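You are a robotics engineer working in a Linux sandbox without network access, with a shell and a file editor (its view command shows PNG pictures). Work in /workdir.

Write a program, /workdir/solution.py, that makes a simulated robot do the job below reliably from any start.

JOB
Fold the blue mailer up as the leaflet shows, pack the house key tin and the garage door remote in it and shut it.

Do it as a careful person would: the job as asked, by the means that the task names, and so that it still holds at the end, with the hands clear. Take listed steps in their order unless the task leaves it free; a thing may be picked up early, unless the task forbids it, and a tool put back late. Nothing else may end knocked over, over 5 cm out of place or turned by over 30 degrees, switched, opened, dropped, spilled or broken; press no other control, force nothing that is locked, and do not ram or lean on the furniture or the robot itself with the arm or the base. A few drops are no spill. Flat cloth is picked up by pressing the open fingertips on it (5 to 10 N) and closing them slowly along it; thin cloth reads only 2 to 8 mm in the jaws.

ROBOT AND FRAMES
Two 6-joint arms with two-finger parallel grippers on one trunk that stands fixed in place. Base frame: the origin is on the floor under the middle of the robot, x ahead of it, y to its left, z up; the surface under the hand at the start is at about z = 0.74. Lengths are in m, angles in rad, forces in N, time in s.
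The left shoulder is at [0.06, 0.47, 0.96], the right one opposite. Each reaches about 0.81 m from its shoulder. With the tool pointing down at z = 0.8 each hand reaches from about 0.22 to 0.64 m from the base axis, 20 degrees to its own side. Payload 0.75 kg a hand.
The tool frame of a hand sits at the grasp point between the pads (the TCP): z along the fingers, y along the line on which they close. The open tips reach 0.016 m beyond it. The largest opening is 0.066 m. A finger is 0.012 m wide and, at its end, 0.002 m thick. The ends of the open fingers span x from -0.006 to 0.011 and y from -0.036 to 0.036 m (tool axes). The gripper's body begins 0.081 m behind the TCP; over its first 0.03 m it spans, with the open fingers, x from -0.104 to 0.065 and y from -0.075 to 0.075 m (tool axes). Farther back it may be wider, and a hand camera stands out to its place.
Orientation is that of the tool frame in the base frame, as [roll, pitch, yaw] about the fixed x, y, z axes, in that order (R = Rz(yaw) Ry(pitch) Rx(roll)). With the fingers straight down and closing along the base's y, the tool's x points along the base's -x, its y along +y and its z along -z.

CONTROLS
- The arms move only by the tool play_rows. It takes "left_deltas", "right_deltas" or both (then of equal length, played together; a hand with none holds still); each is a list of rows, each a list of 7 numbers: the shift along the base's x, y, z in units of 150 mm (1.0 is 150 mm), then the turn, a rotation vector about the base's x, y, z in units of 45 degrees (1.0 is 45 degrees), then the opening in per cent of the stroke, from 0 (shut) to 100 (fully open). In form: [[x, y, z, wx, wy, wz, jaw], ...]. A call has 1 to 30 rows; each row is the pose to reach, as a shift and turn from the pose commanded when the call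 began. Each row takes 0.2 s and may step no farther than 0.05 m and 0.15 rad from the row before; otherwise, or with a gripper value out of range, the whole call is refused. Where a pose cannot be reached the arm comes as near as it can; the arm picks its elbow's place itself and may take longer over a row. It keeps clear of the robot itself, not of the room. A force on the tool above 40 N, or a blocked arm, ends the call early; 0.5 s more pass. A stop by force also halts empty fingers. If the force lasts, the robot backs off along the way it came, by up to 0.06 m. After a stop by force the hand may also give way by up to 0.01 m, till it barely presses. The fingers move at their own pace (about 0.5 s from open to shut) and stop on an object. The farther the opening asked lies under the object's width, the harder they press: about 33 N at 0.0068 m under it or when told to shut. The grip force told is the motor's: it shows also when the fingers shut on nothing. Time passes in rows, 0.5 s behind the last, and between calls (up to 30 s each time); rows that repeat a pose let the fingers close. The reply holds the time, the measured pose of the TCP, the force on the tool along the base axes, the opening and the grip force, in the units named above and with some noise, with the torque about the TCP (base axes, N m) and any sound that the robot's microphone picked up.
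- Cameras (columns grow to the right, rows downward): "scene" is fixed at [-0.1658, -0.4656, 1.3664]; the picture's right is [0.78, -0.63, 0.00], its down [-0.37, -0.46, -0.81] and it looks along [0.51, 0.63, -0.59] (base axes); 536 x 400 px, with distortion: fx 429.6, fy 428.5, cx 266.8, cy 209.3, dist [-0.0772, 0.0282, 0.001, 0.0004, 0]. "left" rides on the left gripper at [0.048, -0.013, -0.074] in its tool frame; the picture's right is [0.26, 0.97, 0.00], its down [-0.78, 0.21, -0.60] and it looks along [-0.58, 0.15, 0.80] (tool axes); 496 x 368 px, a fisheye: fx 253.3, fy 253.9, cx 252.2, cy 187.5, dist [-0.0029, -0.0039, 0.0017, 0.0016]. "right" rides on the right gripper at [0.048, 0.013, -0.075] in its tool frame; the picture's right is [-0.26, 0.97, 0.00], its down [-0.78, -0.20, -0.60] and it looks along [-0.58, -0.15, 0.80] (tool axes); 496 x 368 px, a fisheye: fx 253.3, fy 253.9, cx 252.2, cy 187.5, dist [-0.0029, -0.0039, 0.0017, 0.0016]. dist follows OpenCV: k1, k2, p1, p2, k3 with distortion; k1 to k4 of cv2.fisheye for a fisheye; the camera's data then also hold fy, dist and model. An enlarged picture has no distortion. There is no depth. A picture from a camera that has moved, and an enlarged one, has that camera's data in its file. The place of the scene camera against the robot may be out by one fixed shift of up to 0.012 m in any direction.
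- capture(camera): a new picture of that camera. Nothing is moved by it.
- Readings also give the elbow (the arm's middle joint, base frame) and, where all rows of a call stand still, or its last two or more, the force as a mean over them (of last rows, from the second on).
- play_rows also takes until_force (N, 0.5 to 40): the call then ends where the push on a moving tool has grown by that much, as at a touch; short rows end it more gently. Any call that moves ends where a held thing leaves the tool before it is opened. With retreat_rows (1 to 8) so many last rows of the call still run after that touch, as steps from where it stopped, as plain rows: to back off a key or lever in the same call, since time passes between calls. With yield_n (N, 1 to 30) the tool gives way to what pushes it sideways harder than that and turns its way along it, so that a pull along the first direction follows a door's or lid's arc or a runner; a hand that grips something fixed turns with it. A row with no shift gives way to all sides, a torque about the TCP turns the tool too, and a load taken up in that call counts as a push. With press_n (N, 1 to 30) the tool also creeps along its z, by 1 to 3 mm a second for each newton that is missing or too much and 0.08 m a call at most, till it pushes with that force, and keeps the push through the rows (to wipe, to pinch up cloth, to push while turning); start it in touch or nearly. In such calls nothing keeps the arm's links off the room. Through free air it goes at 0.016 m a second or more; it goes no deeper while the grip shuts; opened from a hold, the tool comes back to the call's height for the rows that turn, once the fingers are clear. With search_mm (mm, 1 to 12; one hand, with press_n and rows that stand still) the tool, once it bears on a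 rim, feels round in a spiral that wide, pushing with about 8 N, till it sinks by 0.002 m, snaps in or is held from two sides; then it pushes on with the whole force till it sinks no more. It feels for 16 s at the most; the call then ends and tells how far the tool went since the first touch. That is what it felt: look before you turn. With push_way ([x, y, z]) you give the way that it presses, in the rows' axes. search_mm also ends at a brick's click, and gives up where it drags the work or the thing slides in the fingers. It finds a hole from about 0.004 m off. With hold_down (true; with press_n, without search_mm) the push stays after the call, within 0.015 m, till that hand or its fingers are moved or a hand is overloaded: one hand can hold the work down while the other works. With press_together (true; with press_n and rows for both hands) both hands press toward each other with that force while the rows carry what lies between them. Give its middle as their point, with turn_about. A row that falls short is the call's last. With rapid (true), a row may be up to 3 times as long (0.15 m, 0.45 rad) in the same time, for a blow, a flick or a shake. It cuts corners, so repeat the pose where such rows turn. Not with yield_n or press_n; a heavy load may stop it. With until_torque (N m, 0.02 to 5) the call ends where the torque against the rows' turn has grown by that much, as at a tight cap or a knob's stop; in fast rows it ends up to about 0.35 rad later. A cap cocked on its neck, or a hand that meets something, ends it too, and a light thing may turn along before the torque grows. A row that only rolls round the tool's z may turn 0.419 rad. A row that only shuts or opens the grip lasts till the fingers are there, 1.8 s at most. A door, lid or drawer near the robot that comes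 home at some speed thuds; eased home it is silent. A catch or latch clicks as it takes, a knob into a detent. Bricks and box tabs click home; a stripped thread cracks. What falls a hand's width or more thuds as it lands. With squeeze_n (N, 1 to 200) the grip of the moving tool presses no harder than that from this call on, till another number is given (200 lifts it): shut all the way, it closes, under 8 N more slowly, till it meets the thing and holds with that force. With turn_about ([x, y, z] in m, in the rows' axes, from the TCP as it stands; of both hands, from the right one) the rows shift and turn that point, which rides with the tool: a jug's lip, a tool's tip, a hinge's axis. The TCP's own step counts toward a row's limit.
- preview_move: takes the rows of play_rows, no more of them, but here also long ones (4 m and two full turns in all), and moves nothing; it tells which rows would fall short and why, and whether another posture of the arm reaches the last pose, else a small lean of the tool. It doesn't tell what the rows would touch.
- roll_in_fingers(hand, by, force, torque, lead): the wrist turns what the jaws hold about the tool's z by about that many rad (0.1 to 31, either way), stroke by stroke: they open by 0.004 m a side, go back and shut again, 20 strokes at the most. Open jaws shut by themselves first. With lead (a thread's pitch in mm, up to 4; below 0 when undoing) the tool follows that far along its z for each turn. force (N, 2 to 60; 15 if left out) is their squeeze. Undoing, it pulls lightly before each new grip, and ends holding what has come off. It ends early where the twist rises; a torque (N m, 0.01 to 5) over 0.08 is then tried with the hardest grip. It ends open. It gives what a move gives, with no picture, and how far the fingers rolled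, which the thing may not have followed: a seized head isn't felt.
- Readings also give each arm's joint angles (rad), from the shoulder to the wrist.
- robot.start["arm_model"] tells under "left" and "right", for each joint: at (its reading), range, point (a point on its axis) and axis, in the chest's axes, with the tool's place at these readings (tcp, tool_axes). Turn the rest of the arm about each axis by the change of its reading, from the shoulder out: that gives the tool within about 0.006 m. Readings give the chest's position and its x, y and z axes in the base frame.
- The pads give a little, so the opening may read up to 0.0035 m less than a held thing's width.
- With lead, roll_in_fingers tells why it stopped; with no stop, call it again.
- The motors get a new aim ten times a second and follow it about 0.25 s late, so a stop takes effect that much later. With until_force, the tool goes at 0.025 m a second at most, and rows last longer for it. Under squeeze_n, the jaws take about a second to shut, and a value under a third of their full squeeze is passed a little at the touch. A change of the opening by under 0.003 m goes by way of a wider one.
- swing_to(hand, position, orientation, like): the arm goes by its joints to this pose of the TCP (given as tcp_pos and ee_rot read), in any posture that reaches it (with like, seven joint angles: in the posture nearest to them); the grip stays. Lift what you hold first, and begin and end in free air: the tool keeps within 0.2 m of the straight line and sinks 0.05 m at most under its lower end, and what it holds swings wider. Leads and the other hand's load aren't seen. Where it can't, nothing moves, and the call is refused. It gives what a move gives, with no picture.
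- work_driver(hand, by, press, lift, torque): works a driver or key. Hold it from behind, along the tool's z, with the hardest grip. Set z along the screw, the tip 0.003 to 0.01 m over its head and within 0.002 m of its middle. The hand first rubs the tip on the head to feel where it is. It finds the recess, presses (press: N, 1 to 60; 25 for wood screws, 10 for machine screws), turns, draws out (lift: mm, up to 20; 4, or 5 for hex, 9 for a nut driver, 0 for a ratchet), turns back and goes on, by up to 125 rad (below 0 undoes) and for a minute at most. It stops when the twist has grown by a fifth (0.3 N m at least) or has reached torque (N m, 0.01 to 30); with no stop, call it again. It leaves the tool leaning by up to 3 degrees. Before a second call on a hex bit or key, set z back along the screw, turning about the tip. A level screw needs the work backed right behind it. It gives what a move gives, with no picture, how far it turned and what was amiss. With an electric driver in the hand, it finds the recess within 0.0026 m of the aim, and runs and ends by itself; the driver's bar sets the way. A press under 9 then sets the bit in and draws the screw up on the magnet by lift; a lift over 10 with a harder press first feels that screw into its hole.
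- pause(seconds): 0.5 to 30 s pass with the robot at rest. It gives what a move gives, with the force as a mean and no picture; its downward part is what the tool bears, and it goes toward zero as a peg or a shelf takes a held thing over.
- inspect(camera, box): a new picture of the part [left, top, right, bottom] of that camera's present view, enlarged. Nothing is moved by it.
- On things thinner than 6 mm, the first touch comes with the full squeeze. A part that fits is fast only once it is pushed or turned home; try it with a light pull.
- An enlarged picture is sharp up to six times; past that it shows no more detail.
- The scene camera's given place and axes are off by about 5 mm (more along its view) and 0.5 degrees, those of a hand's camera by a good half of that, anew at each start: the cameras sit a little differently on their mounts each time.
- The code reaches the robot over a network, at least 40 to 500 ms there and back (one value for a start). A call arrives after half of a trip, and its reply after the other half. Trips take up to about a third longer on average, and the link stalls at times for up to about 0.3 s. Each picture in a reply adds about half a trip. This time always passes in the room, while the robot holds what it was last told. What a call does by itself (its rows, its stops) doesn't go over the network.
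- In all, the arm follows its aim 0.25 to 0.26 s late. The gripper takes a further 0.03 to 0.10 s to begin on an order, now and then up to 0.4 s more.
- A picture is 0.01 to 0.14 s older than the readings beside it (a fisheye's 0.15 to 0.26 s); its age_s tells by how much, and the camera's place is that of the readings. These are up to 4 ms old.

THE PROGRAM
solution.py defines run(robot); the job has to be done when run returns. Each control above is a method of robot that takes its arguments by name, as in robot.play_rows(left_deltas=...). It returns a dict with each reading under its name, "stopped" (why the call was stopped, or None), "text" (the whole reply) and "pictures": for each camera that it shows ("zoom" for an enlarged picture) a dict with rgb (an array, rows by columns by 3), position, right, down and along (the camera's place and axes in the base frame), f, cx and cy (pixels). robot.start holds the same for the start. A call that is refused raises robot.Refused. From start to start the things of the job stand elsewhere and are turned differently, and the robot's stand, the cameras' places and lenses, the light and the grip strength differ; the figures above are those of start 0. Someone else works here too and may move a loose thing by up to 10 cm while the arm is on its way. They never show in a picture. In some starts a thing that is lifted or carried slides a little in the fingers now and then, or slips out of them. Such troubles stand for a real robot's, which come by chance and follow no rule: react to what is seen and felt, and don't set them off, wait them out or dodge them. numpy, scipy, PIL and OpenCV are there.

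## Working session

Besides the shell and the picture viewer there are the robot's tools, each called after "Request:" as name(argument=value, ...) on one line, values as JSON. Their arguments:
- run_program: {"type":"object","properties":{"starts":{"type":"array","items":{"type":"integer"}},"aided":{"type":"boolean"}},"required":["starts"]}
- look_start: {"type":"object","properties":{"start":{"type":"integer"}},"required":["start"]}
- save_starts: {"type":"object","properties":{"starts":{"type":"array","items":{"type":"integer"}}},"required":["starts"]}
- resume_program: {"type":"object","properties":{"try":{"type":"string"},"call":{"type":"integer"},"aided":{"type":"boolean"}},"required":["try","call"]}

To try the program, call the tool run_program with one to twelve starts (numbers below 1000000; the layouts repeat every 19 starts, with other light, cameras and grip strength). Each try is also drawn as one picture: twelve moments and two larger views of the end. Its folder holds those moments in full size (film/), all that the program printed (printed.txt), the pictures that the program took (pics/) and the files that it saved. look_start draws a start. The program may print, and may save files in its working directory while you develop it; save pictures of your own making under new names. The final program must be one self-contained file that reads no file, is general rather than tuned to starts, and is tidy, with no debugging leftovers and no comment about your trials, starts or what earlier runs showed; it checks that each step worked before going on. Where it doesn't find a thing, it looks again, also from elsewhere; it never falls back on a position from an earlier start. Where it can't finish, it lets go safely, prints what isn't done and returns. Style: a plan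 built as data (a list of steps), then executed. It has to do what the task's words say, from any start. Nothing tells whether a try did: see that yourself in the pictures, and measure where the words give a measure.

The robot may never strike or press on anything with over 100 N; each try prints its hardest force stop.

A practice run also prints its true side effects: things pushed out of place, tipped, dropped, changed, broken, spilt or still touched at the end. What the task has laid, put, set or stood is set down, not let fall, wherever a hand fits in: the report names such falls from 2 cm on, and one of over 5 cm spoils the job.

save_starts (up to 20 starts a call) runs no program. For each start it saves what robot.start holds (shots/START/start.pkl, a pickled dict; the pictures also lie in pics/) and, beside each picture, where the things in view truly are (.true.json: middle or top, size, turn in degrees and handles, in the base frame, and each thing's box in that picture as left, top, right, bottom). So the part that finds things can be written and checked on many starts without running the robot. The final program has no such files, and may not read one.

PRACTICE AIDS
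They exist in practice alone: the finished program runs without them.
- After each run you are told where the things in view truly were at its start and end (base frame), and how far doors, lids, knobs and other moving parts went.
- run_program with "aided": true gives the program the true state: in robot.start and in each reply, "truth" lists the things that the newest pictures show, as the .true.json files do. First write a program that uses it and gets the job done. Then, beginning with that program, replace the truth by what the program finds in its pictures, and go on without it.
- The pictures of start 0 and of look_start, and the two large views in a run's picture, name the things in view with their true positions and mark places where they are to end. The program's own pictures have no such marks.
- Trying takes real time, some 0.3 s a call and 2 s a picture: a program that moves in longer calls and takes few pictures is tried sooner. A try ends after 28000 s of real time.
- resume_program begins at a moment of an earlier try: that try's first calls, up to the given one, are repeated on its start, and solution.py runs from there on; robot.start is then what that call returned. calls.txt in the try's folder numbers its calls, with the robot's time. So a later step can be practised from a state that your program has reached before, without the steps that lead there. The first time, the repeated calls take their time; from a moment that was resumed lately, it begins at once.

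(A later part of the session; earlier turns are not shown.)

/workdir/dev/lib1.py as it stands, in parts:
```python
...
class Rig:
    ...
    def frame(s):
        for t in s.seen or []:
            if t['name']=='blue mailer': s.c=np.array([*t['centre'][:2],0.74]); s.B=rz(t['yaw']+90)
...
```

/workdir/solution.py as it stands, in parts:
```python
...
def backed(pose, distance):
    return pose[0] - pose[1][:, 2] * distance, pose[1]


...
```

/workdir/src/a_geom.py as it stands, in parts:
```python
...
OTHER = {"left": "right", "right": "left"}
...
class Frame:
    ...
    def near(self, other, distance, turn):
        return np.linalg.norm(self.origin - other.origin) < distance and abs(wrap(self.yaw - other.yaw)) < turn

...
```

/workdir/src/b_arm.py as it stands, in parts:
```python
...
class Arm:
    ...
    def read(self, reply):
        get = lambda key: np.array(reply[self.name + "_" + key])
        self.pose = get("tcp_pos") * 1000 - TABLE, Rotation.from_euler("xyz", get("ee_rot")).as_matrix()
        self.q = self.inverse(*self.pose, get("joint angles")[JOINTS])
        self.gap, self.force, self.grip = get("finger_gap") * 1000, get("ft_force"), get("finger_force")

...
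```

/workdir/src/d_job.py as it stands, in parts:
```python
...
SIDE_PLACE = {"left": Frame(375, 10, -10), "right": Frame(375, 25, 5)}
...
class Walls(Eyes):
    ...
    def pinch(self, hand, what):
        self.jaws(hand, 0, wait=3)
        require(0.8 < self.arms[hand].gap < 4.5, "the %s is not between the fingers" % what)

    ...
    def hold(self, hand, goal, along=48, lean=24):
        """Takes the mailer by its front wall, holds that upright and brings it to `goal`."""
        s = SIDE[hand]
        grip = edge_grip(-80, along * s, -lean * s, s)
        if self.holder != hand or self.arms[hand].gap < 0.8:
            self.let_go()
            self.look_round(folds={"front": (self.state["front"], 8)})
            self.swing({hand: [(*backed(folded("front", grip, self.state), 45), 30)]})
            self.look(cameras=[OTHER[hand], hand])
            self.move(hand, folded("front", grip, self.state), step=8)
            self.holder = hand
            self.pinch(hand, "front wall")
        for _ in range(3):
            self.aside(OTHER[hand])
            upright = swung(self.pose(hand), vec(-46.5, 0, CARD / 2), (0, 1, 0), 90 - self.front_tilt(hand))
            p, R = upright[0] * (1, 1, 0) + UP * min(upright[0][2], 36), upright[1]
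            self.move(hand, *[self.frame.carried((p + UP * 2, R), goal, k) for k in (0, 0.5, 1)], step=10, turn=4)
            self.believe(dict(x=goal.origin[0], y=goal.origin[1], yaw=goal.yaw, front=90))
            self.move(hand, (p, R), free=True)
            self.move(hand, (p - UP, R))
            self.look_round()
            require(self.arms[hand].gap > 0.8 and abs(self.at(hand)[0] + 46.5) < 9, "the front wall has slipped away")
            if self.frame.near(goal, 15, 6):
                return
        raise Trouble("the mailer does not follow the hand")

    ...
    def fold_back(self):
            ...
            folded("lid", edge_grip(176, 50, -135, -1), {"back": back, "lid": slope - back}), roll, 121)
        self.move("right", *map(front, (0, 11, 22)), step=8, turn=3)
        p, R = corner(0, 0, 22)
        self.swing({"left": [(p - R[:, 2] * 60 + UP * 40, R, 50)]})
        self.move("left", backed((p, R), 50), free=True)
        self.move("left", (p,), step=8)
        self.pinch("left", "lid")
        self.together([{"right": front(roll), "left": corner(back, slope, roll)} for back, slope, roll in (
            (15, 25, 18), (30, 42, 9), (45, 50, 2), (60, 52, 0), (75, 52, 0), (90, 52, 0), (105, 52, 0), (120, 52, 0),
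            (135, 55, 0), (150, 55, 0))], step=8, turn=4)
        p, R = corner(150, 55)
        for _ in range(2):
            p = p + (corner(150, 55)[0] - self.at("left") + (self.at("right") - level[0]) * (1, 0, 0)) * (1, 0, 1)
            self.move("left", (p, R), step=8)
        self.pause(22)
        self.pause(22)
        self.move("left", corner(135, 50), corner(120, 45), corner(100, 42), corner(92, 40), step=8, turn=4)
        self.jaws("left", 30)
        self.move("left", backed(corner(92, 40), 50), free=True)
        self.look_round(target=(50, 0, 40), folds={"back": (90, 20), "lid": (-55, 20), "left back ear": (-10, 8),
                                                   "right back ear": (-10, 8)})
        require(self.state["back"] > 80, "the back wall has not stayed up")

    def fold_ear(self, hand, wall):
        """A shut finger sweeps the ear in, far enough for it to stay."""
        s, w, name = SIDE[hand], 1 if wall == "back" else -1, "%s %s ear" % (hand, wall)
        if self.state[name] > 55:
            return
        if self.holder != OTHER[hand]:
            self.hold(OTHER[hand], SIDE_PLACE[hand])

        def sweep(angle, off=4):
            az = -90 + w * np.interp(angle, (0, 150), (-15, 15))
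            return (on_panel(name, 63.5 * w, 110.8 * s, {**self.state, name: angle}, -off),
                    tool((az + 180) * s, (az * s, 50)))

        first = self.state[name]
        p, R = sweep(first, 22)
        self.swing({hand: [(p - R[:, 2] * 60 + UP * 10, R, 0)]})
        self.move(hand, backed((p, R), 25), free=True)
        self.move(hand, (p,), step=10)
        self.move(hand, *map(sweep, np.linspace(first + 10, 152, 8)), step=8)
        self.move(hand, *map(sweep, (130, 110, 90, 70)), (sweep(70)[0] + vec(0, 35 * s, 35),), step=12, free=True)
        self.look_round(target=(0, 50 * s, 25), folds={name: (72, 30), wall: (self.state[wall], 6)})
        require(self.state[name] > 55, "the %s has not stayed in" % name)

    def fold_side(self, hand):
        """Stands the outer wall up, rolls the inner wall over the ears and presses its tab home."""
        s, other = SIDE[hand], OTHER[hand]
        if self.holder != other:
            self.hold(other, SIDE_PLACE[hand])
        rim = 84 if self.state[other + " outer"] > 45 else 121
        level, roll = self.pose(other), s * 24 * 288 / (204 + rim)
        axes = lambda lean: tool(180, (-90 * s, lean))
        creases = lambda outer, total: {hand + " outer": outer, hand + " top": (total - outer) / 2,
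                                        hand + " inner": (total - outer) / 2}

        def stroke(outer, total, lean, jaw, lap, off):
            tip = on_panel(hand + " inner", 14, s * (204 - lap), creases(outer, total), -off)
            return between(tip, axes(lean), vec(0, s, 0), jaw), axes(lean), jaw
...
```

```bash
def LOG(*a): print(*a,file=open('dev.txt','a'))
class Dev(Job):
    gauge=np.zeros(3); k=0; dry=False
    def take(s,r):
        Job.take(s,r)
        if not s.dry: open('log.txt','a').write(json.dumps(dict(n=s.robot.n,by=caller(),**{h:dict(at=list(s.at(h).round(1)),lag=list(s.lag(h).round(1)),F=list((s.frame.R.T@a.force).round()),gap=round(a.gap,1),q=list(np.degrees(a.q).round(1))) for h,a in s.arms.items()}),default=float)+'\n')
        return r
    def true(s):
        T={tname(n):t['now'] for n,t in s.robot.truth.items() if 'now' in t and 'mailer' in n}; t=s.robot.truth.get('blue mailer')
        if t: T.update(x=t['centre'][0]*1000+s.gauge[0],y=t['centre'][1]*1000+s.gauge[1],yaw=wrap(t['yaw']+90)+s.gauge[2],tilt=t['tilt'])
        return T
    def picture(s,hand):
        v=Job.picture(s,hand); s.views=getattr(s,'views',[])[-3:]+[v]; return v
    def keep(s,tag,views,**more):
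        s.k+=1; pickle.dump(dict(views=[(v.arm.name,v.q,v.lens) for v in views],cal={h:(a.bias,a.mount) for h,a in s.arms.items()},truth=s.true(),things=dict(s.robot.truth),**more),open('v%03d_%s.pkl'%(s.k,tag),'wb'))
    def look(s,movers=(),target=(0,0,30),folds=None,cameras=HANDS,tilted=False):
        s.who=caller(); s.robot.truth={}
        if s.dry:
            s.state.update({n:a for n,(a,_) in (folds or {}).items()},z=12*tilted,roll=0,pitch=0)
            if movers: s.swing({h:[s.outlook(h,target)] for h in movers},WORLD)
            return
        Job.look(s,movers,target,folds,cameras,tilted)
    def survey(s):
        if s.dry: s.aside(*HANDS); return s.believe(dict(zip(('x','y','yaw'),s.robot.r.place)))
        Job.survey(s); T=s.true()
        if 'x' in T: s.gauge=np.array([s.state[k]-T[k] for k in ('x','y','yaw')])
        LOG('gauge',s.gauge,*[np.degrees(a.bias) for a in s.arms.values()])
    def see_thing(s,hand,name,middle,reach):
        if s.dry: return (vec(443,358,16),157) if name==TIN else (vec(381,-262,16),-5)
        s.robot.truth={}; r=Job.see_thing(s,hand,name,middle,reach); t=s.robot.truth.get(name); s.keep('thing',s.views[-1:],name=name,middle=middle,reach=reach)
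        LOG('#%d v%d'%(s.robot.n,s.k),name[:5],r and (s.frame.local(r[0])[:2] if reach<50 else r[0][:2]),r and t and ('err',r[0][:2]-np.array(t['centre'][:2])*1000-s.gauge[:2],round(wrap(np.degrees(0)+r[1]-t['yaw'])),'tilt',t['tilt'])); return r
    def in_hand(s,name):
        if s.dry: return 1,vec(0,0,7),np.eye(3)
        s.robot.truth={}; r=Job.in_hand(s,name); t=s.robot.truth.get(name); s.keep('held',s.views[-1:],name=name); tip,R=s.arms[FETCHER[name]].tip()
        LOG('#%d v%d held %.2f'%(s.robot.n,s.k,r[0]),r[1],'pitch %.0f'%np.degrees(r[2][0,2]),t and ('true',(np.array(t['centre'])*1000-TABLE+s.gauge*(1,1,0)-tip)@R+(0,0,8),t['tilt'])); return r
    def zoom(s,tag,rad=150):
        if s.dry or not ZOOM: return
        c=s.robot.start['pictures']['scene']; P=(s.frame.world((20,0,50))+TABLE)/1000-c['position']; d=P@np.array([c['right'],c['down'],c['along']]).T
        uv=d[:2]/d[2]*c['f']+(c['cx'],c['cy']); k=c['f']*rad/1000/np.linalg.norm(P); s.robot.truth={}
        r=s.robot.inspect(camera='scene',box=[int(x) for x in (max(0,uv[0]-k*1.33),max(0,uv[1]-k),min(536,uv[0]+k*1.33),min(400,uv[1]+k))])
        cv2.imwrite('z%03d_%s.png'%(s.robot.n,tag),r['pictures']['zoom']['rgb'][...,::-1]); T=s.true()
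        new={k:v for k,v in T.items() if k in PANELS and abs(v-getattr(s,'told',{}).get(k,0))>2.5}; s.told={**getattr(s,'told',{}),**new}
        LOG('#%d TRUE %s'%(s.robot.n,tag),' '.join('%s=%.0f'%(short(k),v) for k,v in sorted(new.items())))
_fit=fit_mailer
def fit_mailer(views,expected,spreads):
    st,doubt=_fit(views,expected,spreads); s=JOB; T=s.true(); s.keep(s.who,views,expected=dict(expected),spreads=spreads,state=st)
    big=lambda k:k in T and abs(st[k]-T[k])>(3 if k in ('x','y') else 1.5 if k=='yaw' else 5)
    LOG('#%d v%d %s m%.2f'%(s.robot.n,s.k,s.who,misfit(views,st)),' '.join('%s%.0f'%(short(k)+'=' if k not in ('x','y','yaw') else '',st[k])+('(%.0f)'%T[k] if big(k) else '') for k in spreads if spreads[k]>=5 or big(k) and abs(st[k]-T[k])>8))
    return st,doubt
ZOOM=True; RESUME=None; STOP=99
_run=run
def wrapped(i,step):
    def f(job,*a):
        if not job.dry:
            job.pause(0.5); job.at_step=i
            pickle.dump((job.robot.n,job.robot.start,{k:v for k,v in job.__dict__.items() if k not in ('robot','arms','views','frame')},{h:x.__dict__ for h,x in job.arms.items()}),open('s%02d.pkl'%i,'wb'))
            LOG('== %d %s #%d t%.0f'%(i,step.__name__,job.robot.n,job.robot.t))
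        else: print('==',i,step.__name__)
        try: getattr(job,step.__name__)(*a)
        except Exception as e:
            LOG('!!',repr(e)[:160],[(x.name,x.lineno) for x in traceback.extract_tb(e.__traceback__)][1:4]); job.zoom('fail%d'%i); raise
        if i>2: job.zoom('end%d'%i)
    return f
def run(robot):
    global JOB,Job_,PLAN
    spy=Spy(robot); first=0; dry=type(robot).__name__=='Mock'
    if RESUME and not dry:
        first=RESUME[1]; spy.n,spy.start,d,arms=pickle.load(open(glob.glob('/workdir/runs/%s/s%02d.pkl'%RESUME)[0],'rb'))
    JOB=Dev(spy); JOB.dry=dry
    if dry: robot.dry=JOB; JOB.dry_setup=robot.setup(JOB,globals())
    elif RESUME:
        JOB.__dict__.update(d); JOB.believe({})
        for h,a in JOB.arms.items(): a.__dict__.update(arms[h])
    PLAN=[(t,wrapped(i,f),*a) for i,(t,f,*a) in enumerate(PLAN)][first:STOP]
    _run.__globals__['make_job']=lambda r:JOB
    src=_run.__code__.replace(co_names=tuple('make_job' if n=='Job' else n for n in _run.__code__.co_names))
    type(_run)(src,globals())(spy)
    if not dry: print('t',spy.t)
E
cat > mk <<'E'
#!/bin/bash
# mk [python lines] : development solution.py ; mk final : the real one
cd /workdir; cat src/a_geom.py src/b_arm.py src/c_look.py src/d_job.py > solution.py
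[ "$1" = final ] || { cat dev/over.py; printf '%s\n' "$@"; } >> solution.py
E
python3 - <<'E'
s=open('dev/dry.py').read()
s=s.replace("poses=M['panel_poses'](g.folds)","poses=M['panel_poses'](g.state)").replace("if L[:,2].min()<215 and not getattr(g,'nocard',0):","if L[:,2].min()<215 and k!='finger' and 'x' in g.state:")
s=s.replace("np.array([378,-378,155]),np.array([275,-352,50])","np.array([378,-435,155]),np.array([275,-400,50])")
s=s.replace("g.n>=SKIP","s.n>=SKIP").replace("g.n+1","s.n").replace("m.dry.n","m.n").replace("s.t=0; s.q=None","s.t=0; s.q=None; s.n=0; s.place=eval(os.environ.get('PLACE','370,53,-7'))").replace("g=s.dry; s.r=dict(s.r);","g=s.dry; s.n+=1; s.r=dict(s.r);")
s=s.replace("('play_rows','play','go','swing','together')","('play_rows','play','go','swing','together','call','move','jaws','press','rise','look','look_round')")
s=s.replace("    def pause(s,","    def setup(s,job,G): G['require']=lambda *a:0; G['LOG']=print\n    def pause(s,")
s=s.replace("M=runpy.run_path('/workdir/solution.py');","M={}; exec(compile(open('/workdir/solution.py').read(),'solution.py','exec'),M);")
open('dev/dry.py','w').write(s)
E
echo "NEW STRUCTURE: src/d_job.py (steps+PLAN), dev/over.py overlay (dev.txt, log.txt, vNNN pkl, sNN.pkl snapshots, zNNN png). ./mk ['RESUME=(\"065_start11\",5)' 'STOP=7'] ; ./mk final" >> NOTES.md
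./mk && time python3 dev/dry.py 2>&1 | cut -c1-220
```

```text
== 0 survey
== 1 clear_away
== 2 clear_away
== 3 fold_front
== 4 fold_back
== 5 fold_ear
#76 fold_ear:974 (3 rows)  l q[  41   27  136  144   35 -167] q5min 34 
#77 fold_ear:975 (3 rows)  l q[  42   32  132  146   35 -168] q5min 35 
!! Trouble('the left hand cannot reach [312. 102.  19.] (joints [  51.   31.  134.  165.   35. -175.])') [('fold_ear', 976), ('move', 361), ('go', 358)]
Could not fold the left back ear in: the left hand cannot reach [312. 102.  19.] (joints [  51.   31.  134.  165.   35. -175.])
Not done: fold the left back ear in; fold the left front ear in; fold the right back ear in; fold the right front ear in; fold the right side; fold the left side; pack the tin; pack the remote; fold the wings in; tuck th
#80 withdraw:1206 (3 rows)  l q[  42   32  132  146   35 -168] q5min 35 
#81 withdraw:1207 (3 rows)  l q[  39   22  140  141   35 -166] q5min 35 
time 217 s, 85 calls
real	0m18.224s
user	0m18.303s
sys	0m0.087s
```

```bash
cd /workdir && python3 - <<'E'
s=open('src/d_job.py').read()
s=s.replace('''        if self.holder != OTHER[hand]:
            self.hold(OTHER[hand], SIDE_PLACE[hand])
''','''        self.hold(OTHER[hand], SIDE_PLACE[hand])
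''').replace('''        if self.holder != other:
            self.hold(other, SIDE_PLACE[hand])
''','''        self.hold(other, SIDE_PLACE[hand])
''').replace('''            self.pinch(hand, "front wall")
''','''            self.pinch(hand, "front wall")
        elif self.frame.near(goal, 20, 8):
            return
''')
open('src/d_job.py','w').write(s)
E
./mk && time python3 dev/dry.py 60 2>&1 | cut -c1-220
```

```text
== 0 survey
== 1 clear_away
== 2 clear_away
== 3 fold_front
== 4 fold_back
== 5 fold_ear
== 6 fold_ear
#106 fold_ear:977 (17 rows)  l.bar/left wing=-0@17
#107 fold_ear:978 (9 rows)  l.bar/left wing=2@1
== 7 fold_ear
== 8 fold_ear
#140 fold_ear:977 (17 rows)  r.bar/right wing=-0@17
#141 fold_ear:978 (9 rows)  r.bar/right wing=2@1
== 9 fold_side
#162 fold_side:1008 (6 rows)  r.d405/flap=1@1
#164 fold_side:1010 (4 rows)  r.d405/flap=-1@1
== 10 fold_side
#189 fold_side:1008 (6 rows)  l.d405/flap=4@1
#191 fold_side:1010 (4 rows)  l.d405/flap=-1@1
== 11 pack
== 12 pack
== 13 fold_wings
flip [  8.  30.   0. 110. -98. -86.  48.]
== 14 tuck
#275 tuck:1182 (9 rows)  r.bar/flap=-1@9
#276 tuck:1185 (6 rows)  r.bar/flap=0@1
time 737 s, 283 calls
real	0m49.401s
user	0m49.469s
sys	0m0.080s
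```

```bash
cd /workdir && python3 - <<'E'
s=open('src/d_job.py').read()
s=s.replace("az = -90 + w * np.interp(angle, (0, 150), (-15, 15))","az = -90 + np.interp(angle, (0, 150), (-15, 15) if wall == \"back\" else (15, -7))")
s=s.replace("(105, 52, 0), (120, 52, 0),\n            (135, 55, 0), (150, 55, 0))","(105, 52, 0), (120, 50, 0),\n            (135, 49, 0), (150, 48, 0))").replace("corner(150, 55)","corner(150, 48)").replace("corner(135, 50), corner(120, 45), corner(100, 42), corner(92, 40)","corner(135, 44), corner(120, 40), corner(100, 34), corner(92, 32)").replace("backed(corner(92, 40), 50)","backed(corner(92, 32), 50)").replace('"lid": (-55, 20)','"lid": (-62, 20)')
open('src/d_job.py','w').write(s)
E
./mk && (python3 dev/dry.py 2>&1 | grep -v ==| cut -c1-220 > /tmp/a.txt & sed 's/^ZOOM=True; RESUME=None; STOP=99/ZOOM=True; RESUME=None; STOP=4/' solution.py > /tmp/sol4.py; sed 's#/workdir/solution.py#/tmp/sol4.py#' dev/dry.py > /tmp/dry4.py; for p in 414,57,-62 412,165,16 388,-1,45 311,112,14; do echo $p; PLACE=$p python3 /tmp/dry4.py 2>&1 | grep -v == | cut -c1-200; done; wait; cat /tmp/a.txt)
```

```text
414,57,-62
time 114 s, 53 calls
412,165,16
time 132 s, 64 calls
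388,-1,45
time 112 s, 52 calls
311,112,14
time 114 s, 53 calls
flip [  8.  30.   0. 110. -98. -86.  48.]
#275 tuck:1182 (9 rows)  r.bar/flap=-1@9
#276 tuck:1185 (6 rows)  r.bar/flap=0@1
time 738 s, 283 calls
```

Request:
run_program(starts=[11,1,7,14], aided=true)

```text
start 11: the program ran to its end; ended at 491 s after 244 calls; force stops 0; side effects: none; picture: runs/065_start11/film.png
truly, at the start (base frame, m): blue mailer middle [0.37, 0.053, 0.741], turned -97.0 degrees; house key tin middle [0.443, 0.358, 0.748], turned 157.0 degrees; blue mailer inside top [0.373, 0.052, 0.743], turned -97.0 degrees; garage door remote middle [0.381, -0.262, 0.748], turned -5.0 degrees; blue mailer right wall top middle [0.353, -0.091, 0.741], turned to -0.0 degrees (shut 90.0, open 0.0); blue mailer right outer wall middle [0.356, -0.059, 0.741], turned to -0.0 degrees (shut 90.0, open 0.0); blue mailer right inner wall middle [0.349, -0.122, 0.741], turned to -0.0 degrees (shut 90.0, open 0.0); blue mailer right front ear middle [0.284, -0.038, 0.741], turned to -0.0 degrees (shut 90.0, open 0.0); blue mailer right back ear middle [0.431, -0.055, 0.741], turned to 0.0 degrees (shut 90.0, open 0.0); blue mailer front wall middle [0.295, 0.062, 0.741], turned to 0.0 degrees (shut 90.0, open 0.0); blue mailer back wall middle [0.445, 0.044, 0.741], turned to -0.0 degrees (shut 90.0, open 0.0); blue mailer right lid wing middle [0.507, -0.057, 0.741], turned to 0.0 degrees (shut 90.0, open 0.0); blue mailer lid middle [0.518, 0.035, 0.741], turned to -0.0 degrees (shut 90.0, open 0.0); blue mailer left front ear middle [0.308, 0.161, 0.741], turned to -0.0 degrees (shut 90.0, open 0.0); blue mailer left outer wall middle [0.383, 0.164, 0.741], turned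 to -0.0 degrees (shut 90.0, open 0.0); blue mailer left wall top middle [0.387, 0.197, 0.741], turned to -0.0 degrees (shut 90.0, open 0.0)
truly, at the end (base frame, m): blue mailer middle [0.383, 0.017, 0.741], turned -86.0 degrees; house key tin middle [0.443, 0.358, 0.748], turned 157.0 degrees; blue mailer inside top [0.387, 0.017, 0.743], turned -86.0 degrees; garage door remote middle [0.386, -0.307, 0.748], turned 9.0 degrees; blue mailer right inner wall middle [0.39, -0.078, 0.806], turned to 66.9 degrees (shut 90.0, open 0.0); blue mailer right wall top middle [0.391, -0.103, 0.79], turned to 36.0 degrees (shut 90.0, open 0.0); blue mailer left front ear middle [0.348, 0.1, 0.771], turned to 73.5 degrees (shut 90.0, open 0.0); blue mailer right front ear middle [0.359, -0.068, 0.771], turned to 81.1 degrees (shut 90.0, open 0.0); blue mailer right outer wall middle [0.39, -0.085, 0.764], turned to 50.7 degrees (shut 90.0, open 0.0); blue mailer left back ear middle [0.414, 0.107, 0.773], turned to 65.5 degrees (shut 90.0, open 0.0); blue mailer right back ear middle [0.424, -0.066, 0.773], turned to 73.6 degrees (shut 90.0, open 0.0); blue mailer front wall middle [0.334, 0.014, 0.77], turned to 84.2 degrees (shut 90.0, open 0.0); blue mailer left lid wing middle [0.482, 0.117, 0.81], turned to 1.1 degrees (shut 90.0, open 0.0); blue mailer left outer wall middle [0.376, 0.129, 0.742], turned to 0.8 degrees (shut 90.0, open 0.0); blue mailer left wall top middle [0.374, 0.162, 0.742], turned to 1.2 degrees (shut 90.0, open 0.0); blue mailer right lid wing middle [0.494, -0.069, 0.81], turned to 1.1 degrees (shut 90.0, open 0.0)
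truly, parts that move: blue mailer right wall top turns from 90 (shut) to 0 (open) degrees: -0 at the start, -0 to 68.9 on the way, 36 at the end; blue mailer right outer wall turns from 90 (shut) to 0 (open) degrees: -0 at the start, -0 to 90.4 on the way, 50.7 at the end; blue mailer right inner wall turns from 90 (shut) to 0 (open) degrees: -0 at the start, -0 to 120 on the way, 66.9 at the end; blue mailer right front ear turns from 90 (shut) to 0 (open) degrees: -0 at the start, -37.1 to 147.5 on the way, 81.1 at the end; blue mailer right back ear turns from 90 (shut) to 0 (open) degrees: 0 at the start, -55.6 to 142.5 on the way, 73.6 at the end; blue mailer front wall turns from 90 (shut) to 0 (open) degrees: 0 at the start, -1.2 to 149.3 on the way, 84.2 at the end; blue mailer back wall turns from 90 (shut) to 0 (open) degrees: -0 at the start, -0.2 to 156 on the way, 74.3 at the end; blue mailer right lid wing turns from 90 (shut) to 0 (open) degrees: 0 at the start, 0 to 10.1 on the way, 1.1 at the end
Could not fold the right side: the right tab has not clicked home
Not done: fold the right side; fold the left side; pack the tin; pack the remote; fold the wings in; tuck the flap in and shut the lid
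t 491.1

start 1: the program ran to its end; ended at 828 s after 414 calls; force stops 0; side effects: none; picture: runs/065_start1/film.png
truly, at the start (base frame, m): blue mailer middle [0.414, 0.057, 0.742], turned -152.0 degrees; house key tin middle [0.474, 0.298, 0.748], turned 161.0 degrees; blue mailer inside top [0.416, 0.053, 0.743], turned -152.0 degrees; garage door remote middle [0.366, -0.28, 0.748], turned -37.0 degrees; blue mailer right back ear middle [0.36, -0.055, 0.742], turned to -0.0 degrees (shut 90.0, open 0.0); blue mailer right lid wing middle [0.402, -0.118, 0.742], turned to -0.0 degrees (shut 90.0, open 0.0); blue mailer left front ear middle [0.468, 0.169, 0.742], turned to -0.0 degrees (shut 90.0, open 0.0); blue mailer right wall top middle [0.286, -0.011, 0.742], turned to -0.0 degrees (shut 90.0, open 0.0); blue mailer right inner wall middle [0.258, -0.026, 0.742], turned to -0.0 degrees (shut 90.0, open 0.0); blue mailer front wall middle [0.379, 0.123, 0.742], turned to -0.0 degrees (shut 90.0, open 0.0); blue mailer right outer wall middle [0.315, 0.004, 0.742], turned to -0.1 degrees (shut 90.0, open 0.0); blue mailer lid middle [0.484, -0.075, 0.742], turned to -0.0 degrees (shut 90.0, open 0.0); blue mailer back wall middle [0.449, -0.01, 0.742], turned to -0.1 degrees (shut 90.0, open 0.0); blue mailer left outer wall middle [0.513, 0.109, 0.742], turned to -0.0 degrees (shut 90.0, open 0.0); blue mailer tuck flap middle [0.517, -0.137, 0.742], turned to 0.0 degrees (shut 90.0, open 0.0); blue mailer left wall top middle [0.542, 0.125, 0.742], turned to -0.0 degrees (shut 90.0, open 0.0)
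truly, at the end (base frame, m): blue mailer middle [0.351, 0.004, 0.741], turned -98.0 degrees; house key tin middle [0.347, -0.031, 0.751], turned -9.0 degrees; blue mailer inside top [0.355, 0.004, 0.743], turned -98.0 degrees; garage door remote middle [0.361, 0.026, 0.751], turned 173.0 degrees; blue mailer tuck flap middle [0.326, 0.008, 0.871], turned to -3.3 degrees (shut 90.0, open 0.0); blue mailer right lid wing middle [0.357, -0.064, 0.809], turned to 103.3 degrees (shut 90.0, open 0.0); blue mailer right wall top middle [0.34, -0.075, 0.8], turned to 79.0 degrees (shut 90.0, open 0.0); blue mailer left wall top middle [0.362, 0.084, 0.8], turned to 82.5 degrees (shut 90.0, open 0.0); blue mailer left lid wing middle [0.376, 0.069, 0.809], turned to 103.3 degrees (shut 90.0, open 0.0); blue mailer right front ear middle [0.31, -0.071, 0.771], turned to 89.3 degrees (shut 90.0, open 0.0); blue mailer right inner wall middle [0.34, -0.071, 0.773], turned to 100.2 degrees (shut 90.0, open 0.0); blue mailer right outer wall middle [0.339, -0.078, 0.771], turned to 89.5 degrees (shut 90.0, open 0.0); blue mailer lid middle [0.379, 0.0, 0.825], turned to 67.5 degrees (shut 90.0, open 0.0); blue mailer left outer wall middle [0.363, 0.087, 0.771], turned to 89.4 degrees (shut 90.0, open 0.0); blue mailer left back ear middle [0.397, 0.079, 0.774], turned to 89.3 degrees (shut 90.0, open 0.0); blue mailer left inner wall middle [0.362, 0.08, 0.772], turned to 96.7 degrees (shut 90.0, open 0.0)
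truly, parts that move: blue mailer right back ear turns from 90 (shut) to 0 (open) degrees: -0 at the start, -58 to 135.4 on the way, 89.2 at the end; blue mailer right lid wing turns from 90 (shut) to 0 (open) degrees: -0 at the start, -0 to 172 on the way, 103.3 at the end; blue mailer left front ear turns from 90 (shut) to 0 (open) degrees: -0 at the start, -24.5 to 145 on the way, 89.3 at the end; blue mailer right wall top turns from 90 (shut) to 0 (open) degrees: -0 at the start, -0 to 80 on the way, 79 at the end; blue mailer right inner wall turns from 90 (shut) to 0 (open) degrees: -0 at the start, -0 to 119.8 on the way, 100.2 at the end; blue mailer front wall turns from 90 (shut) to 0 (open) degrees: -0 at the start, -1.8 to 145.5 on the way, 82.9 at the end; blue mailer right outer wall turns from 90 (shut) to 0 (open) degrees: -0.1 at the start, -0.2 to 90.5 on the way, 89.5 at the end; blue mailer lid turns from 90 (shut) to 0 (open) degrees: -0 at the start, -108.4 to 109 on the way, 67.5 at the end
Could not tuck the flap in and shut the lid: the lid does not stay shut
Not done: tuck the flap in and shut the lid
t 828.4

start 7: the program ran to its end; ended at 269 s after 137 calls; force stops 0; side effects: none; picture: runs/065_start7/film.png
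truly, at the start (base frame, m): blue mailer middle [0.357, 0.106, 0.742], turned -113.0 degrees; house key tin middle [0.491, 0.293, 0.75], turned -102.0 degrees; blue mailer inside top [0.361, 0.104, 0.743], turned -113.0 degrees; garage door remote middle [0.457, -0.238, 0.748], turned 4.0 degrees; blue mailer right inner wall middle [0.288, -0.056, 0.742], turned to -0.0 degrees (shut 90.0, open 0.0); blue mailer right wall top middle [0.3, -0.028, 0.742], turned to -0.0 degrees (shut 90.0, open 0.0); blue mailer right back ear middle [0.386, -0.015, 0.741], turned to 0.0 degrees (shut 90.0, open 0.0); blue mailer right outer wall middle [0.313, 0.002, 0.742], turned to -0.0 degrees (shut 90.0, open 0.0); blue mailer right lid wing middle [0.458, -0.039, 0.741], turned to 0.0 degrees (shut 90.0, open 0.0); blue mailer left inner wall middle [0.427, 0.268, 0.742], turned to -0.0 degrees (shut 90.0, open 0.0); blue mailer right front ear middle [0.25, 0.043, 0.742], turned to -0.0 degrees (shut 90.0, open 0.0); blue mailer left wall top middle [0.415, 0.239, 0.742], turned to -0.0 degrees (shut 90.0, open 0.0); blue mailer left outer wall middle [0.402, 0.209, 0.742], turned to 0.0 degrees (shut 90.0, open 0.0); blue mailer back wall middle [0.427, 0.076, 0.741], turned to 0.0 degrees (shut 90.0, open 0.0); blue mailer left front ear middle [0.329, 0.227, 0.742], turned to -0.0 degrees (shut 90.0, open 0.0); blue mailer left back ear middle [0.465, 0.168, 0.741], turned to 0.0 degrees (shut 90.0, open 0.0)
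truly, at the end (base frame, m): blue mailer middle [0.396, -0.007, 0.743], turned -91.0 degrees; house key tin middle [0.421, 0.415, 0.748], turned -11.0 degrees; blue mailer inside top [0.4, -0.007, 0.744], turned -91.0 degrees; garage door remote middle [0.376, -0.305, 0.748], turned 10.0 degrees; blue mailer left front ear middle [0.324, 0.094, 0.743], turned to -3.1 degrees (shut 90.0, open 0.0); blue mailer right front ear middle [0.32, -0.106, 0.743], turned to -3.1 degrees (shut 90.0, open 0.0); blue mailer left outer wall middle [0.398, 0.105, 0.743], turned to 0.0 degrees (shut 90.0, open 0.0); blue mailer left wall top middle [0.399, 0.138, 0.743], turned to 0.5 degrees (shut 90.0, open 0.0); blue mailer right outer wall middle [0.394, -0.12, 0.743], turned to 0.0 degrees (shut 90.0, open 0.0); blue mailer right wall top middle [0.393, -0.152, 0.743], turned to 0.3 degrees (shut 90.0, open 0.0); blue mailer left inner wall middle [0.4, 0.169, 0.743], turned to -0.0 degrees (shut 90.0, open 0.0); blue mailer front wall middle [0.321, -0.006, 0.745], turned to 1.4 degrees (shut 90.0, open 0.0); blue mailer right inner wall middle [0.392, -0.183, 0.743], turned to -0.0 degrees (shut 90.0, open 0.0); blue mailer right back ear middle [0.468, -0.109, 0.742], turned to 0.2 degrees (shut 90.0, open 0.0); blue mailer left back ear middle [0.472, 0.091, 0.742], turned to 0.2 degrees (shut 90.0, open 0.0); blue mailer back wall middle [0.472, -0.009, 0.742], turned to 0.4 degrees (shut 90.0, open 0.0)
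truly, parts that move: blue mailer right inner wall turns from 90 (shut) to 0 (open) degrees: -0 at the start, -0 to -0 on the way, -0 at the end; blue mailer right wall top turns from 90 (shut) to 0 (open) degrees: -0 at the start, -0 to 0.7 on the way, 0.3 at the end; blue mailer right back ear turns from 90 (shut) to 0 (open) degrees: 0 at the start, 0 to 0.2 on the way, 0.2 at the end; blue mailer right outer wall turns from 90 (shut) to 0 (open) degrees: -0 at the start, -0.1 to -0 on the way, 0 at the end; blue mailer right lid wing turns from 90 (shut) to 0 (open) degrees: 0 at the start, 0 to 0.2 on the way, 0.2 at the end; blue mailer left inner wall turns from 90 (shut) to 0 (open) degrees: -0 at the start, -0 to -0 on the way, -0 at the end; blue mailer right front ear turns from 90 (shut) to 0 (open) degrees: -0 at the start, -24.4 to 0.1 on the way, -3.1 at the end; blue mailer left wall top turns from 90 (shut) to 0 (open) degrees: -0 at the start, -0 to 0.6 on the way, 0.5 at the end
Could not fold the front wall up: the front wall has not stayed up
Not done: fold the front wall up; fold the back wall up; fold the left back ear in; fold the left front ear in; fold the right back ear in; fold the right front ear in; fold the right side; fold the left side; pack the tin; pack the remote; fold the wings in; tuck the flap in and shut the lid
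t 268.2

start 14: the program ran to its end; ended at 881 s after 413 calls; force stops 0; side effects: none; picture: runs/065_start14/film.png
truly, at the start (base frame, m): blue mailer middle [0.412, 0.165, 0.742], turned -74.0 degrees; house key tin middle [0.389, 0.427, 0.748], turned 95.0 degrees; blue mailer inside top [0.416, 0.167, 0.743], turned -74.0 degrees; garage door remote middle [0.373, -0.275, 0.748], turned -129.0 degrees; blue mailer left back ear middle [0.456, 0.282, 0.742], turned to 0.0 degrees (shut 90.0, open 0.0); blue mailer left wall top middle [0.372, 0.305, 0.742], turned to -0.0 degrees (shut 90.0, open 0.0); blue mailer left inner wall middle [0.364, 0.335, 0.742], turned to -0.0 degrees (shut 90.0, open 0.0); blue mailer left outer wall middle [0.381, 0.274, 0.742], turned to -0.0 degrees (shut 90.0, open 0.0); blue mailer left lid wing middle [0.53, 0.295, 0.742], turned to -0.0 degrees (shut 90.0, open 0.0); blue mailer back wall middle [0.485, 0.186, 0.742], turned to -0.0 degrees (shut 90.0, open 0.0); blue mailer left front ear middle [0.313, 0.242, 0.742], turned to -0.0 degrees (shut 90.0, open 0.0); blue mailer lid middle [0.556, 0.206, 0.742], turned to -0.0 degrees (shut 90.0, open 0.0); blue mailer right front ear middle [0.368, 0.049, 0.742], turned to -0.0 degrees (shut 90.0, open 0.0); blue mailer tuck flap middle [0.623, 0.225, 0.742], turned to 0.0 degrees (shut 90.0, open 0.0); blue mailer front wall middle [0.339, 0.145, 0.742], turned to -0.0 degrees (shut 90.0, open 0.0); blue mailer right wall top middle [0.451, 0.026, 0.742], turned to -0.0 degrees (shut 90.0, open 0.0)
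truly, at the end (base frame, m): blue mailer middle [0.329, 0.04, 0.741], turned -82.0 degrees; house key tin middle [0.333, -0.005, 0.751], turned 3.0 degrees; blue mailer inside top [0.333, 0.041, 0.743], turned -82.0 degrees; garage door remote middle [0.333, 0.065, 0.751], turned 8.0 degrees; blue mailer left lid wing middle [0.363, 0.113, 0.841], turned to 103.4 degrees (shut 90.0, open 0.0); blue mailer tuck flap middle [0.39, 0.049, 0.912], turned to -0.5 degrees (shut 90.0, open 0.0); blue mailer lid middle [0.392, 0.049, 0.842], turned to 19.5 degrees (shut 90.0, open 0.0); blue mailer left wall top middle [0.319, 0.12, 0.8], turned to 87.4 degrees (shut 90.0, open 0.0); blue mailer left back ear middle [0.354, 0.125, 0.774], turned to 89.2 degrees (shut 90.0, open 0.0); blue mailer left inner wall middle [0.319, 0.116, 0.772], turned to 91.9 degrees (shut 90.0, open 0.0); blue mailer left outer wall middle [0.318, 0.123, 0.771], turned to 89.4 degrees (shut 90.0, open 0.0); blue mailer left front ear middle [0.291, 0.116, 0.77], turned to 89.3 degrees (shut 90.0, open 0.0); blue mailer back wall middle [0.384, 0.048, 0.769], turned to 72.0 degrees (shut 90.0, open 0.0); blue mailer right lid wing middle [0.381, -0.021, 0.841], turned to 103.2 degrees (shut 90.0, open 0.0); blue mailer front wall middle [0.282, 0.034, 0.77], turned to 87.3 degrees (shut 90.0, open 0.0); blue mailer right wall top middle [0.34, -0.039, 0.8], turned to 85.9 degrees (shut 90.0, open 0.0)
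truly, parts that move: blue mailer left back ear turns from 90 (shut) to 0 (open) degrees: 0 at the start, -32.4 to 141.4 on the way, 89.2 at the end; blue mailer left wall top turns from 90 (shut) to 0 (open) degrees: -0 at the start, -0 to 90.5 on the way, 87.4 at the end; blue mailer left inner wall turns from 90 (shut) to 0 (open) degrees: -0 at the start, -0 to 113.1 on the way, 91.9 at the end; blue mailer left outer wall turns from 90 (shut) to 0 (open) degrees: -0 at the start, -1 to 90.5 on the way, 89.4 at the end; blue mailer left lid wing turns from 90 (shut) to 0 (open) degrees: -0 at the start, -0 to 172 on the way, 103.4 at the end; blue mailer back wall turns from 90 (shut) to 0 (open) degrees: -0 at the start, -0.3 to 149.7 on the way, 72 at the end; blue mailer left front ear turns from 90 (shut) to 0 (open) degrees: -0 at the start, -87.3 to 142.7 on the way, 89.3 at the end; blue mailer lid turns from 90 (shut) to 0 (open) degrees: -0 at the start, -104 to 63.1 on the way, 19.5 at the end
Could not tuck the flap in and shut the lid: the mailer does not look as it should
Not done: tuck the flap in and shut the lid
t 880.6
```

```bash
cd /workdir; for d in runs/065*; do echo "#### $d"; cut -c1-170 $d/dev.txt | tail -42; done
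```

```text
#### runs/065_start1
   sound #219 click
#224 v19 fold_side m0.01 381 21 6 back=73 RO=93 RT=90(80) RI=90(100)
#225 TRUE end9 back=73 RBE=89 RFE=89 RI=100 RO=90 RT=80
== 10 fold_side #226 t430
#232 v20 hold m0.02 381 22 6 front=91 RT=90(80) RI=90(100)
#236 v21 hold m0.04 381 21 6 RT=90(80) RI=90(100)
#246 v22 hold m0.02 374 12 -10 RT=90(80) RI=90(100)
   sound #260 click
#265 v23 fold_side m0.03 376 12 -10 back=72 LO=94 RT=90(79) RI=90(100)
#266 TRUE end10 LBE=89 LFE=89 LI=96 LO=90 LT=83
== 11 pack #267 t493
#273 v24 settle m0.03 376 10 -9 RT=90(79) RI=90(100)
#275 v25 house [468. 302.] ('err', array([-3.,  1.]), 1, 'tilt', 0)
#277 v26 house None None
#279 v27 house [507. 378.] ('err', array([-3.,  1.]), 0, 'tilt', 0)
#281 v28 house None None
#283 v29 house [507. 378.] ('err', array([-3.,  1.]), 0, 'tilt', 0)
#290 v30 pack m0.03 376 10 -9 RT=90(79) RI=90(100)
#295 v31 held 0.44 [ 8. -0. -1.] pitch 1 ('true', array([ 0., -0.,  7.]), 15)
#304 v32 pack m0.12 373 7 -9 RT=90(79) RI=90(100)
#305 v33 house [ -1. -22.] ('err', array([ 2., -1.]), 0, 'tilt', 0)
#306 TRUE end11 
== 12 pack #307 t556
#311 v34 settle m0.12 373 7 -9 RT=90(79) RI=90(100)
#313 v35 garag [ 367. -277.] ('err', array([ 4., -0.]), 0, 'tilt', 0)
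#315 v36 garag [ 366. -277.] ('err', array([3., 0.]), 0, 'tilt', 0)
#322 v37 pack m0.11 373 7 -9 RT=90(79)
#327 v38 held 0.78 [-2. -1. 16.] pitch -25 ('true', array([0., 0., 5.]), 13)
#336 v39 pack m0.14 373 7 -8 RT=90(79) RI=90(100)
#337 v40 garag [ 8. 26.] ('err', array([0., 1.]), 0, 'tilt', 0)
#338 TRUE end12 
== 13 fold_wings #339 t605
#343 v41 settle m0.15 373 7 -9 RT=90(79) RI=90(100)
#347 v42 raise_lid m0.12 373 7 -9 back=73 lid=-63 RT=90(79) RI=90(100)
#356 v43 raise_lid m0.13 360 11 -9 back=73 lid=7 RT=90(79)
#388 v44 fold_wings m0.11 361 7 -9 back=72 lid=9 RW=97(104)
#389 TRUE end13 LW=172 lid=8 RW=104
== 14 tuck #390 t696
#393 v45 tuck m0.16 364(349) 5 -8 back=89(73) lid=48(62) RT=90(79)
#410 v46 tuck m0.14 354(348) 6 -13(-8) back=85(73) lid=57(68) flap=87(-3) LW=95(103) RT=90(79)
!! Trouble('the lid does not stay shut') [('tuck', 1199), ('require', 703)]
#411 TRUE fail14 flap=-3 LW=103 lid=68
#### runs/065_start11
== 0 survey #1 t1
gauge [-6.  5.  2.] [-1.  0.  1. -2.  3.  1.] [ 2.  0.  0. -2. -2. -1.]
== 1 clear_away #35 t89
#37 v1 house [429. 365.] ('err', array([-8.,  2.]), 1, 'tilt', 0)
== 2 clear_away #38 t93
#40 v2 garag [ 382. -258.] ('err', array([ 7., -1.]), 1, 'tilt', 0)
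#42 v3 garag [ 382. -257.] ('err', array([ 7., -1.]), 1, 'tilt', 0)
#44 v4 garag [ 380. -257.] ('err', array([ 5., -0.]), 2, 'tilt', 0)
#51 v5 held 0.94 [-1. -0. 18.] pitch -6 ('true', array([ 7.,  2., 14.]), 3)
== 3 fold_front #56 t121
#60 v6 drag m0.01 364 59 -5
#71 v7 drag m0.01 390 -1 1
#84 v8 front_gaps m0.01 392 2 2 LFE=-36 RFE=-10 z=15 roll=4 pitch=2
#107 v9 fold_front m0.02 395 -2 2 front=78 LFE=-29 RFE=-16
#108 TRUE end3 front=75 LFE=-28 RFE=-15
== 4 fold_back #109 t221
#113 v10 hold m0.01 394 -2 2 front=79
#117 v11 hold m0.02 394 -2 2
#127 v12 hold m0.01 352 -7 37
#145 v13 fold_back m0.01 355 -5 37 back=88 lid=-57 LBE=-2 RBE=-32
#146 TRUE end4 back=88 front=94 lid=-56 RBE=-30
== 5 fold_ear #147 t325
#155 v14 hold m0.02 376 16 -10
#164 v15 fold_ear m0.01 376 13 -11 back=75 LBE=73(66)
#165 TRUE end5 back=76 front=90 LBE=66
== 6 fold_ear #166 t358
#175 v16 fold_ear m0.01 376 13 -10 front=90 LFE=72
#176 TRUE end6 LFE=74
== 7 fold_ear #177 t376
#183 v17 hold m0.03 376 12 -10 front=87
#187 v18 hold m0.02 376 12 -10
#197 v19 hold m0.00 377 23 5
#206 v20 fold_ear m0.01 378 25 6 back=77 RBE=79(72)
#207 TRUE end7 RBE=72
== 8 fold_ear #208 t421
#217 v21 fold_ear m0.01 378 25 5 front=91 RFE=74
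#218 TRUE end8 RFE=76
== 9 fold_side #219 t441
#238 v22 fold_side m0.02 379 24 5 back=73 RBE=90(74) RO=51 RT=90(36) RI=90(67)
!! Trouble('the right tab has not clicked home') [('fold_side', 1017), ('require', 703)]
#239 TRUE fail9 RFE=86 RI=67 RT=36
#### runs/065_start14
== 9 fold_side #222 t501
   sound #232 click
#241 v23 fold_side m0.02 380 21 6 back=72 RO=98(90)
#242 TRUE end9 back=72 RBE=89 RI=93 RO=90 RT=86
== 10 fold_side #243 t549
#249 v24 hold m0.03 380 21 6 front=93
#253 v25 hold m0.07 380 21 5
#263 v26 hold m0.10 375 13 -10
   sound #273 click
#282 v27 fold_side m0.14 377 13 -10 back=71 LO=91
#283 TRUE end10 LBE=89 LFE=89 LI=92 LO=90 LT=88 RFE=89
== 11 pack #284 t627
#290 v28 settle m0.04 376 10 -10
#292 v29 house [422. 421.] ('err', array([ 2., -0.]), 0, 'tilt', 0)
#294 v30 house None None
#296 v31 house [422. 421.] ('err', array([ 2., -0.]), 0, 'tilt', 0)
#303 v32 pack m0.04 378 11 -10
#308 v33 held 0.44 [ 6. -1. -2.] pitch 7 ('true', array([ 2., -2.,  3.]), 15)
#317 v34 pack m0.12 375 15 -10
#318 v35 house [  2. -28.] ('err', array([-2., -0.]), -1, 'tilt', 0)
#319 TRUE end11 
== 12 pack #320 t699
#324 v36 settle m0.13 375 15 -10
#326 v37 garag [ 373. -278.] ('err', array([-2., -1.]), 0, 'tilt', 0)
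#328 v38 garag [ 373. -278.] ('err', array([-3., -1.]), 0, 'tilt', 0)
#335 v39 pack m0.12 374 13 -10
#339 v40 held 0.77 [-5. -1. 10.] pitch -5 ('true', array([-1., -1.,  7.]), 14)
#348 v41 pack m0.14 375 15 -10
#349 v42 garag [ 9. 27.] ('err', array([ 2., -1.]), 0, 'tilt', 0)
#350 TRUE end12 
== 13 fold_wings #351 t756
#355 v43 settle m0.15 375 15 -10
#359 v44 raise_lid m0.14 374 15 -10 back=70 lid=-55
#368 v45 raise_lid m0.12 359 19 -8 back=73 lid=8
#400 v46 fold_wings m0.13 358 18 -9 back=71 lid=9 RW=97(104)
#401 TRUE end13 LW=172 lid=8 RW=104
== 14 tuck #402 t864
#405 v47 tuck m0.22 362(344) 17 -7 back=91(72) lid=36(63)
#407 v48 tuck m0.28 359(343) 17 -7 back=89(72) lid=21(63)
#409 v49 tuck m0.25 359(343) 18 -7 back=89(72) lid=29(63)
!! Trouble('the mailer does not look as it should') [('tuck', 1177), ('look', 1284), ('look', 747)]
#410 TRUE fail14 lid=63
#### runs/065_start7
== 0 survey #1 t1
gauge [ 4.  1. -0.] [ 1.  0. -0. -3. -0. -1.] [ 0.  0. -0. -0. -1.  4.]
== 1 clear_away #35 t86
#37 v1 house [496. 294.] ('err', array([ 1., -1.]), 0, 'tilt', 5)
#39 v2 house [495. 294.] ('err', array([ 0., -0.]), 0, 'tilt', 5)
#41 v3 house None None
#43 v4 house [495. 294.] ('err', array([ 0., -0.]), 0, 'tilt', 5)
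#50 v5 held 0.43 [-5.  1. 10.] pitch 2 ('true', array([-2., -1.,  5.]), 1)
== 2 clear_away #55 t125
#57 v6 garag [ 462. -236.] ('err', array([2., 0.]), 0, 'tilt', 0)
#59 v7 garag [ 463. -236.] ('err', array([2., 0.]), -1, 'tilt', 0)
#61 v8 garag [ 461. -237.] ('err', array([0., 0.]), 0, 'tilt', 0)
#68 v9 held 0.94 [-0.  0.  7.] pitch -2 ('true', array([1., 1., 6.]), 1)
== 3 fold_front #73 t152
#77 v10 drag m0.01 361 108 -23
#88 v11 drag m0.01 386 19 -3
#99 v12 drag m0.02 392 -2 0
#113 v13 front_gaps m0.02 391 -4 -0 LFE=-11 RFE=-8 z=6 roll=0 pitch=1
#136 v14 fold_front m0.02 401 -5 -1 front=0 LFE=2 RFE=2(-3)
!! Trouble('the front wall has not stayed up') [('fold_front', 884), ('require', 703)]
#137 TRUE fail3 LFE=-3 RFE=-3
```

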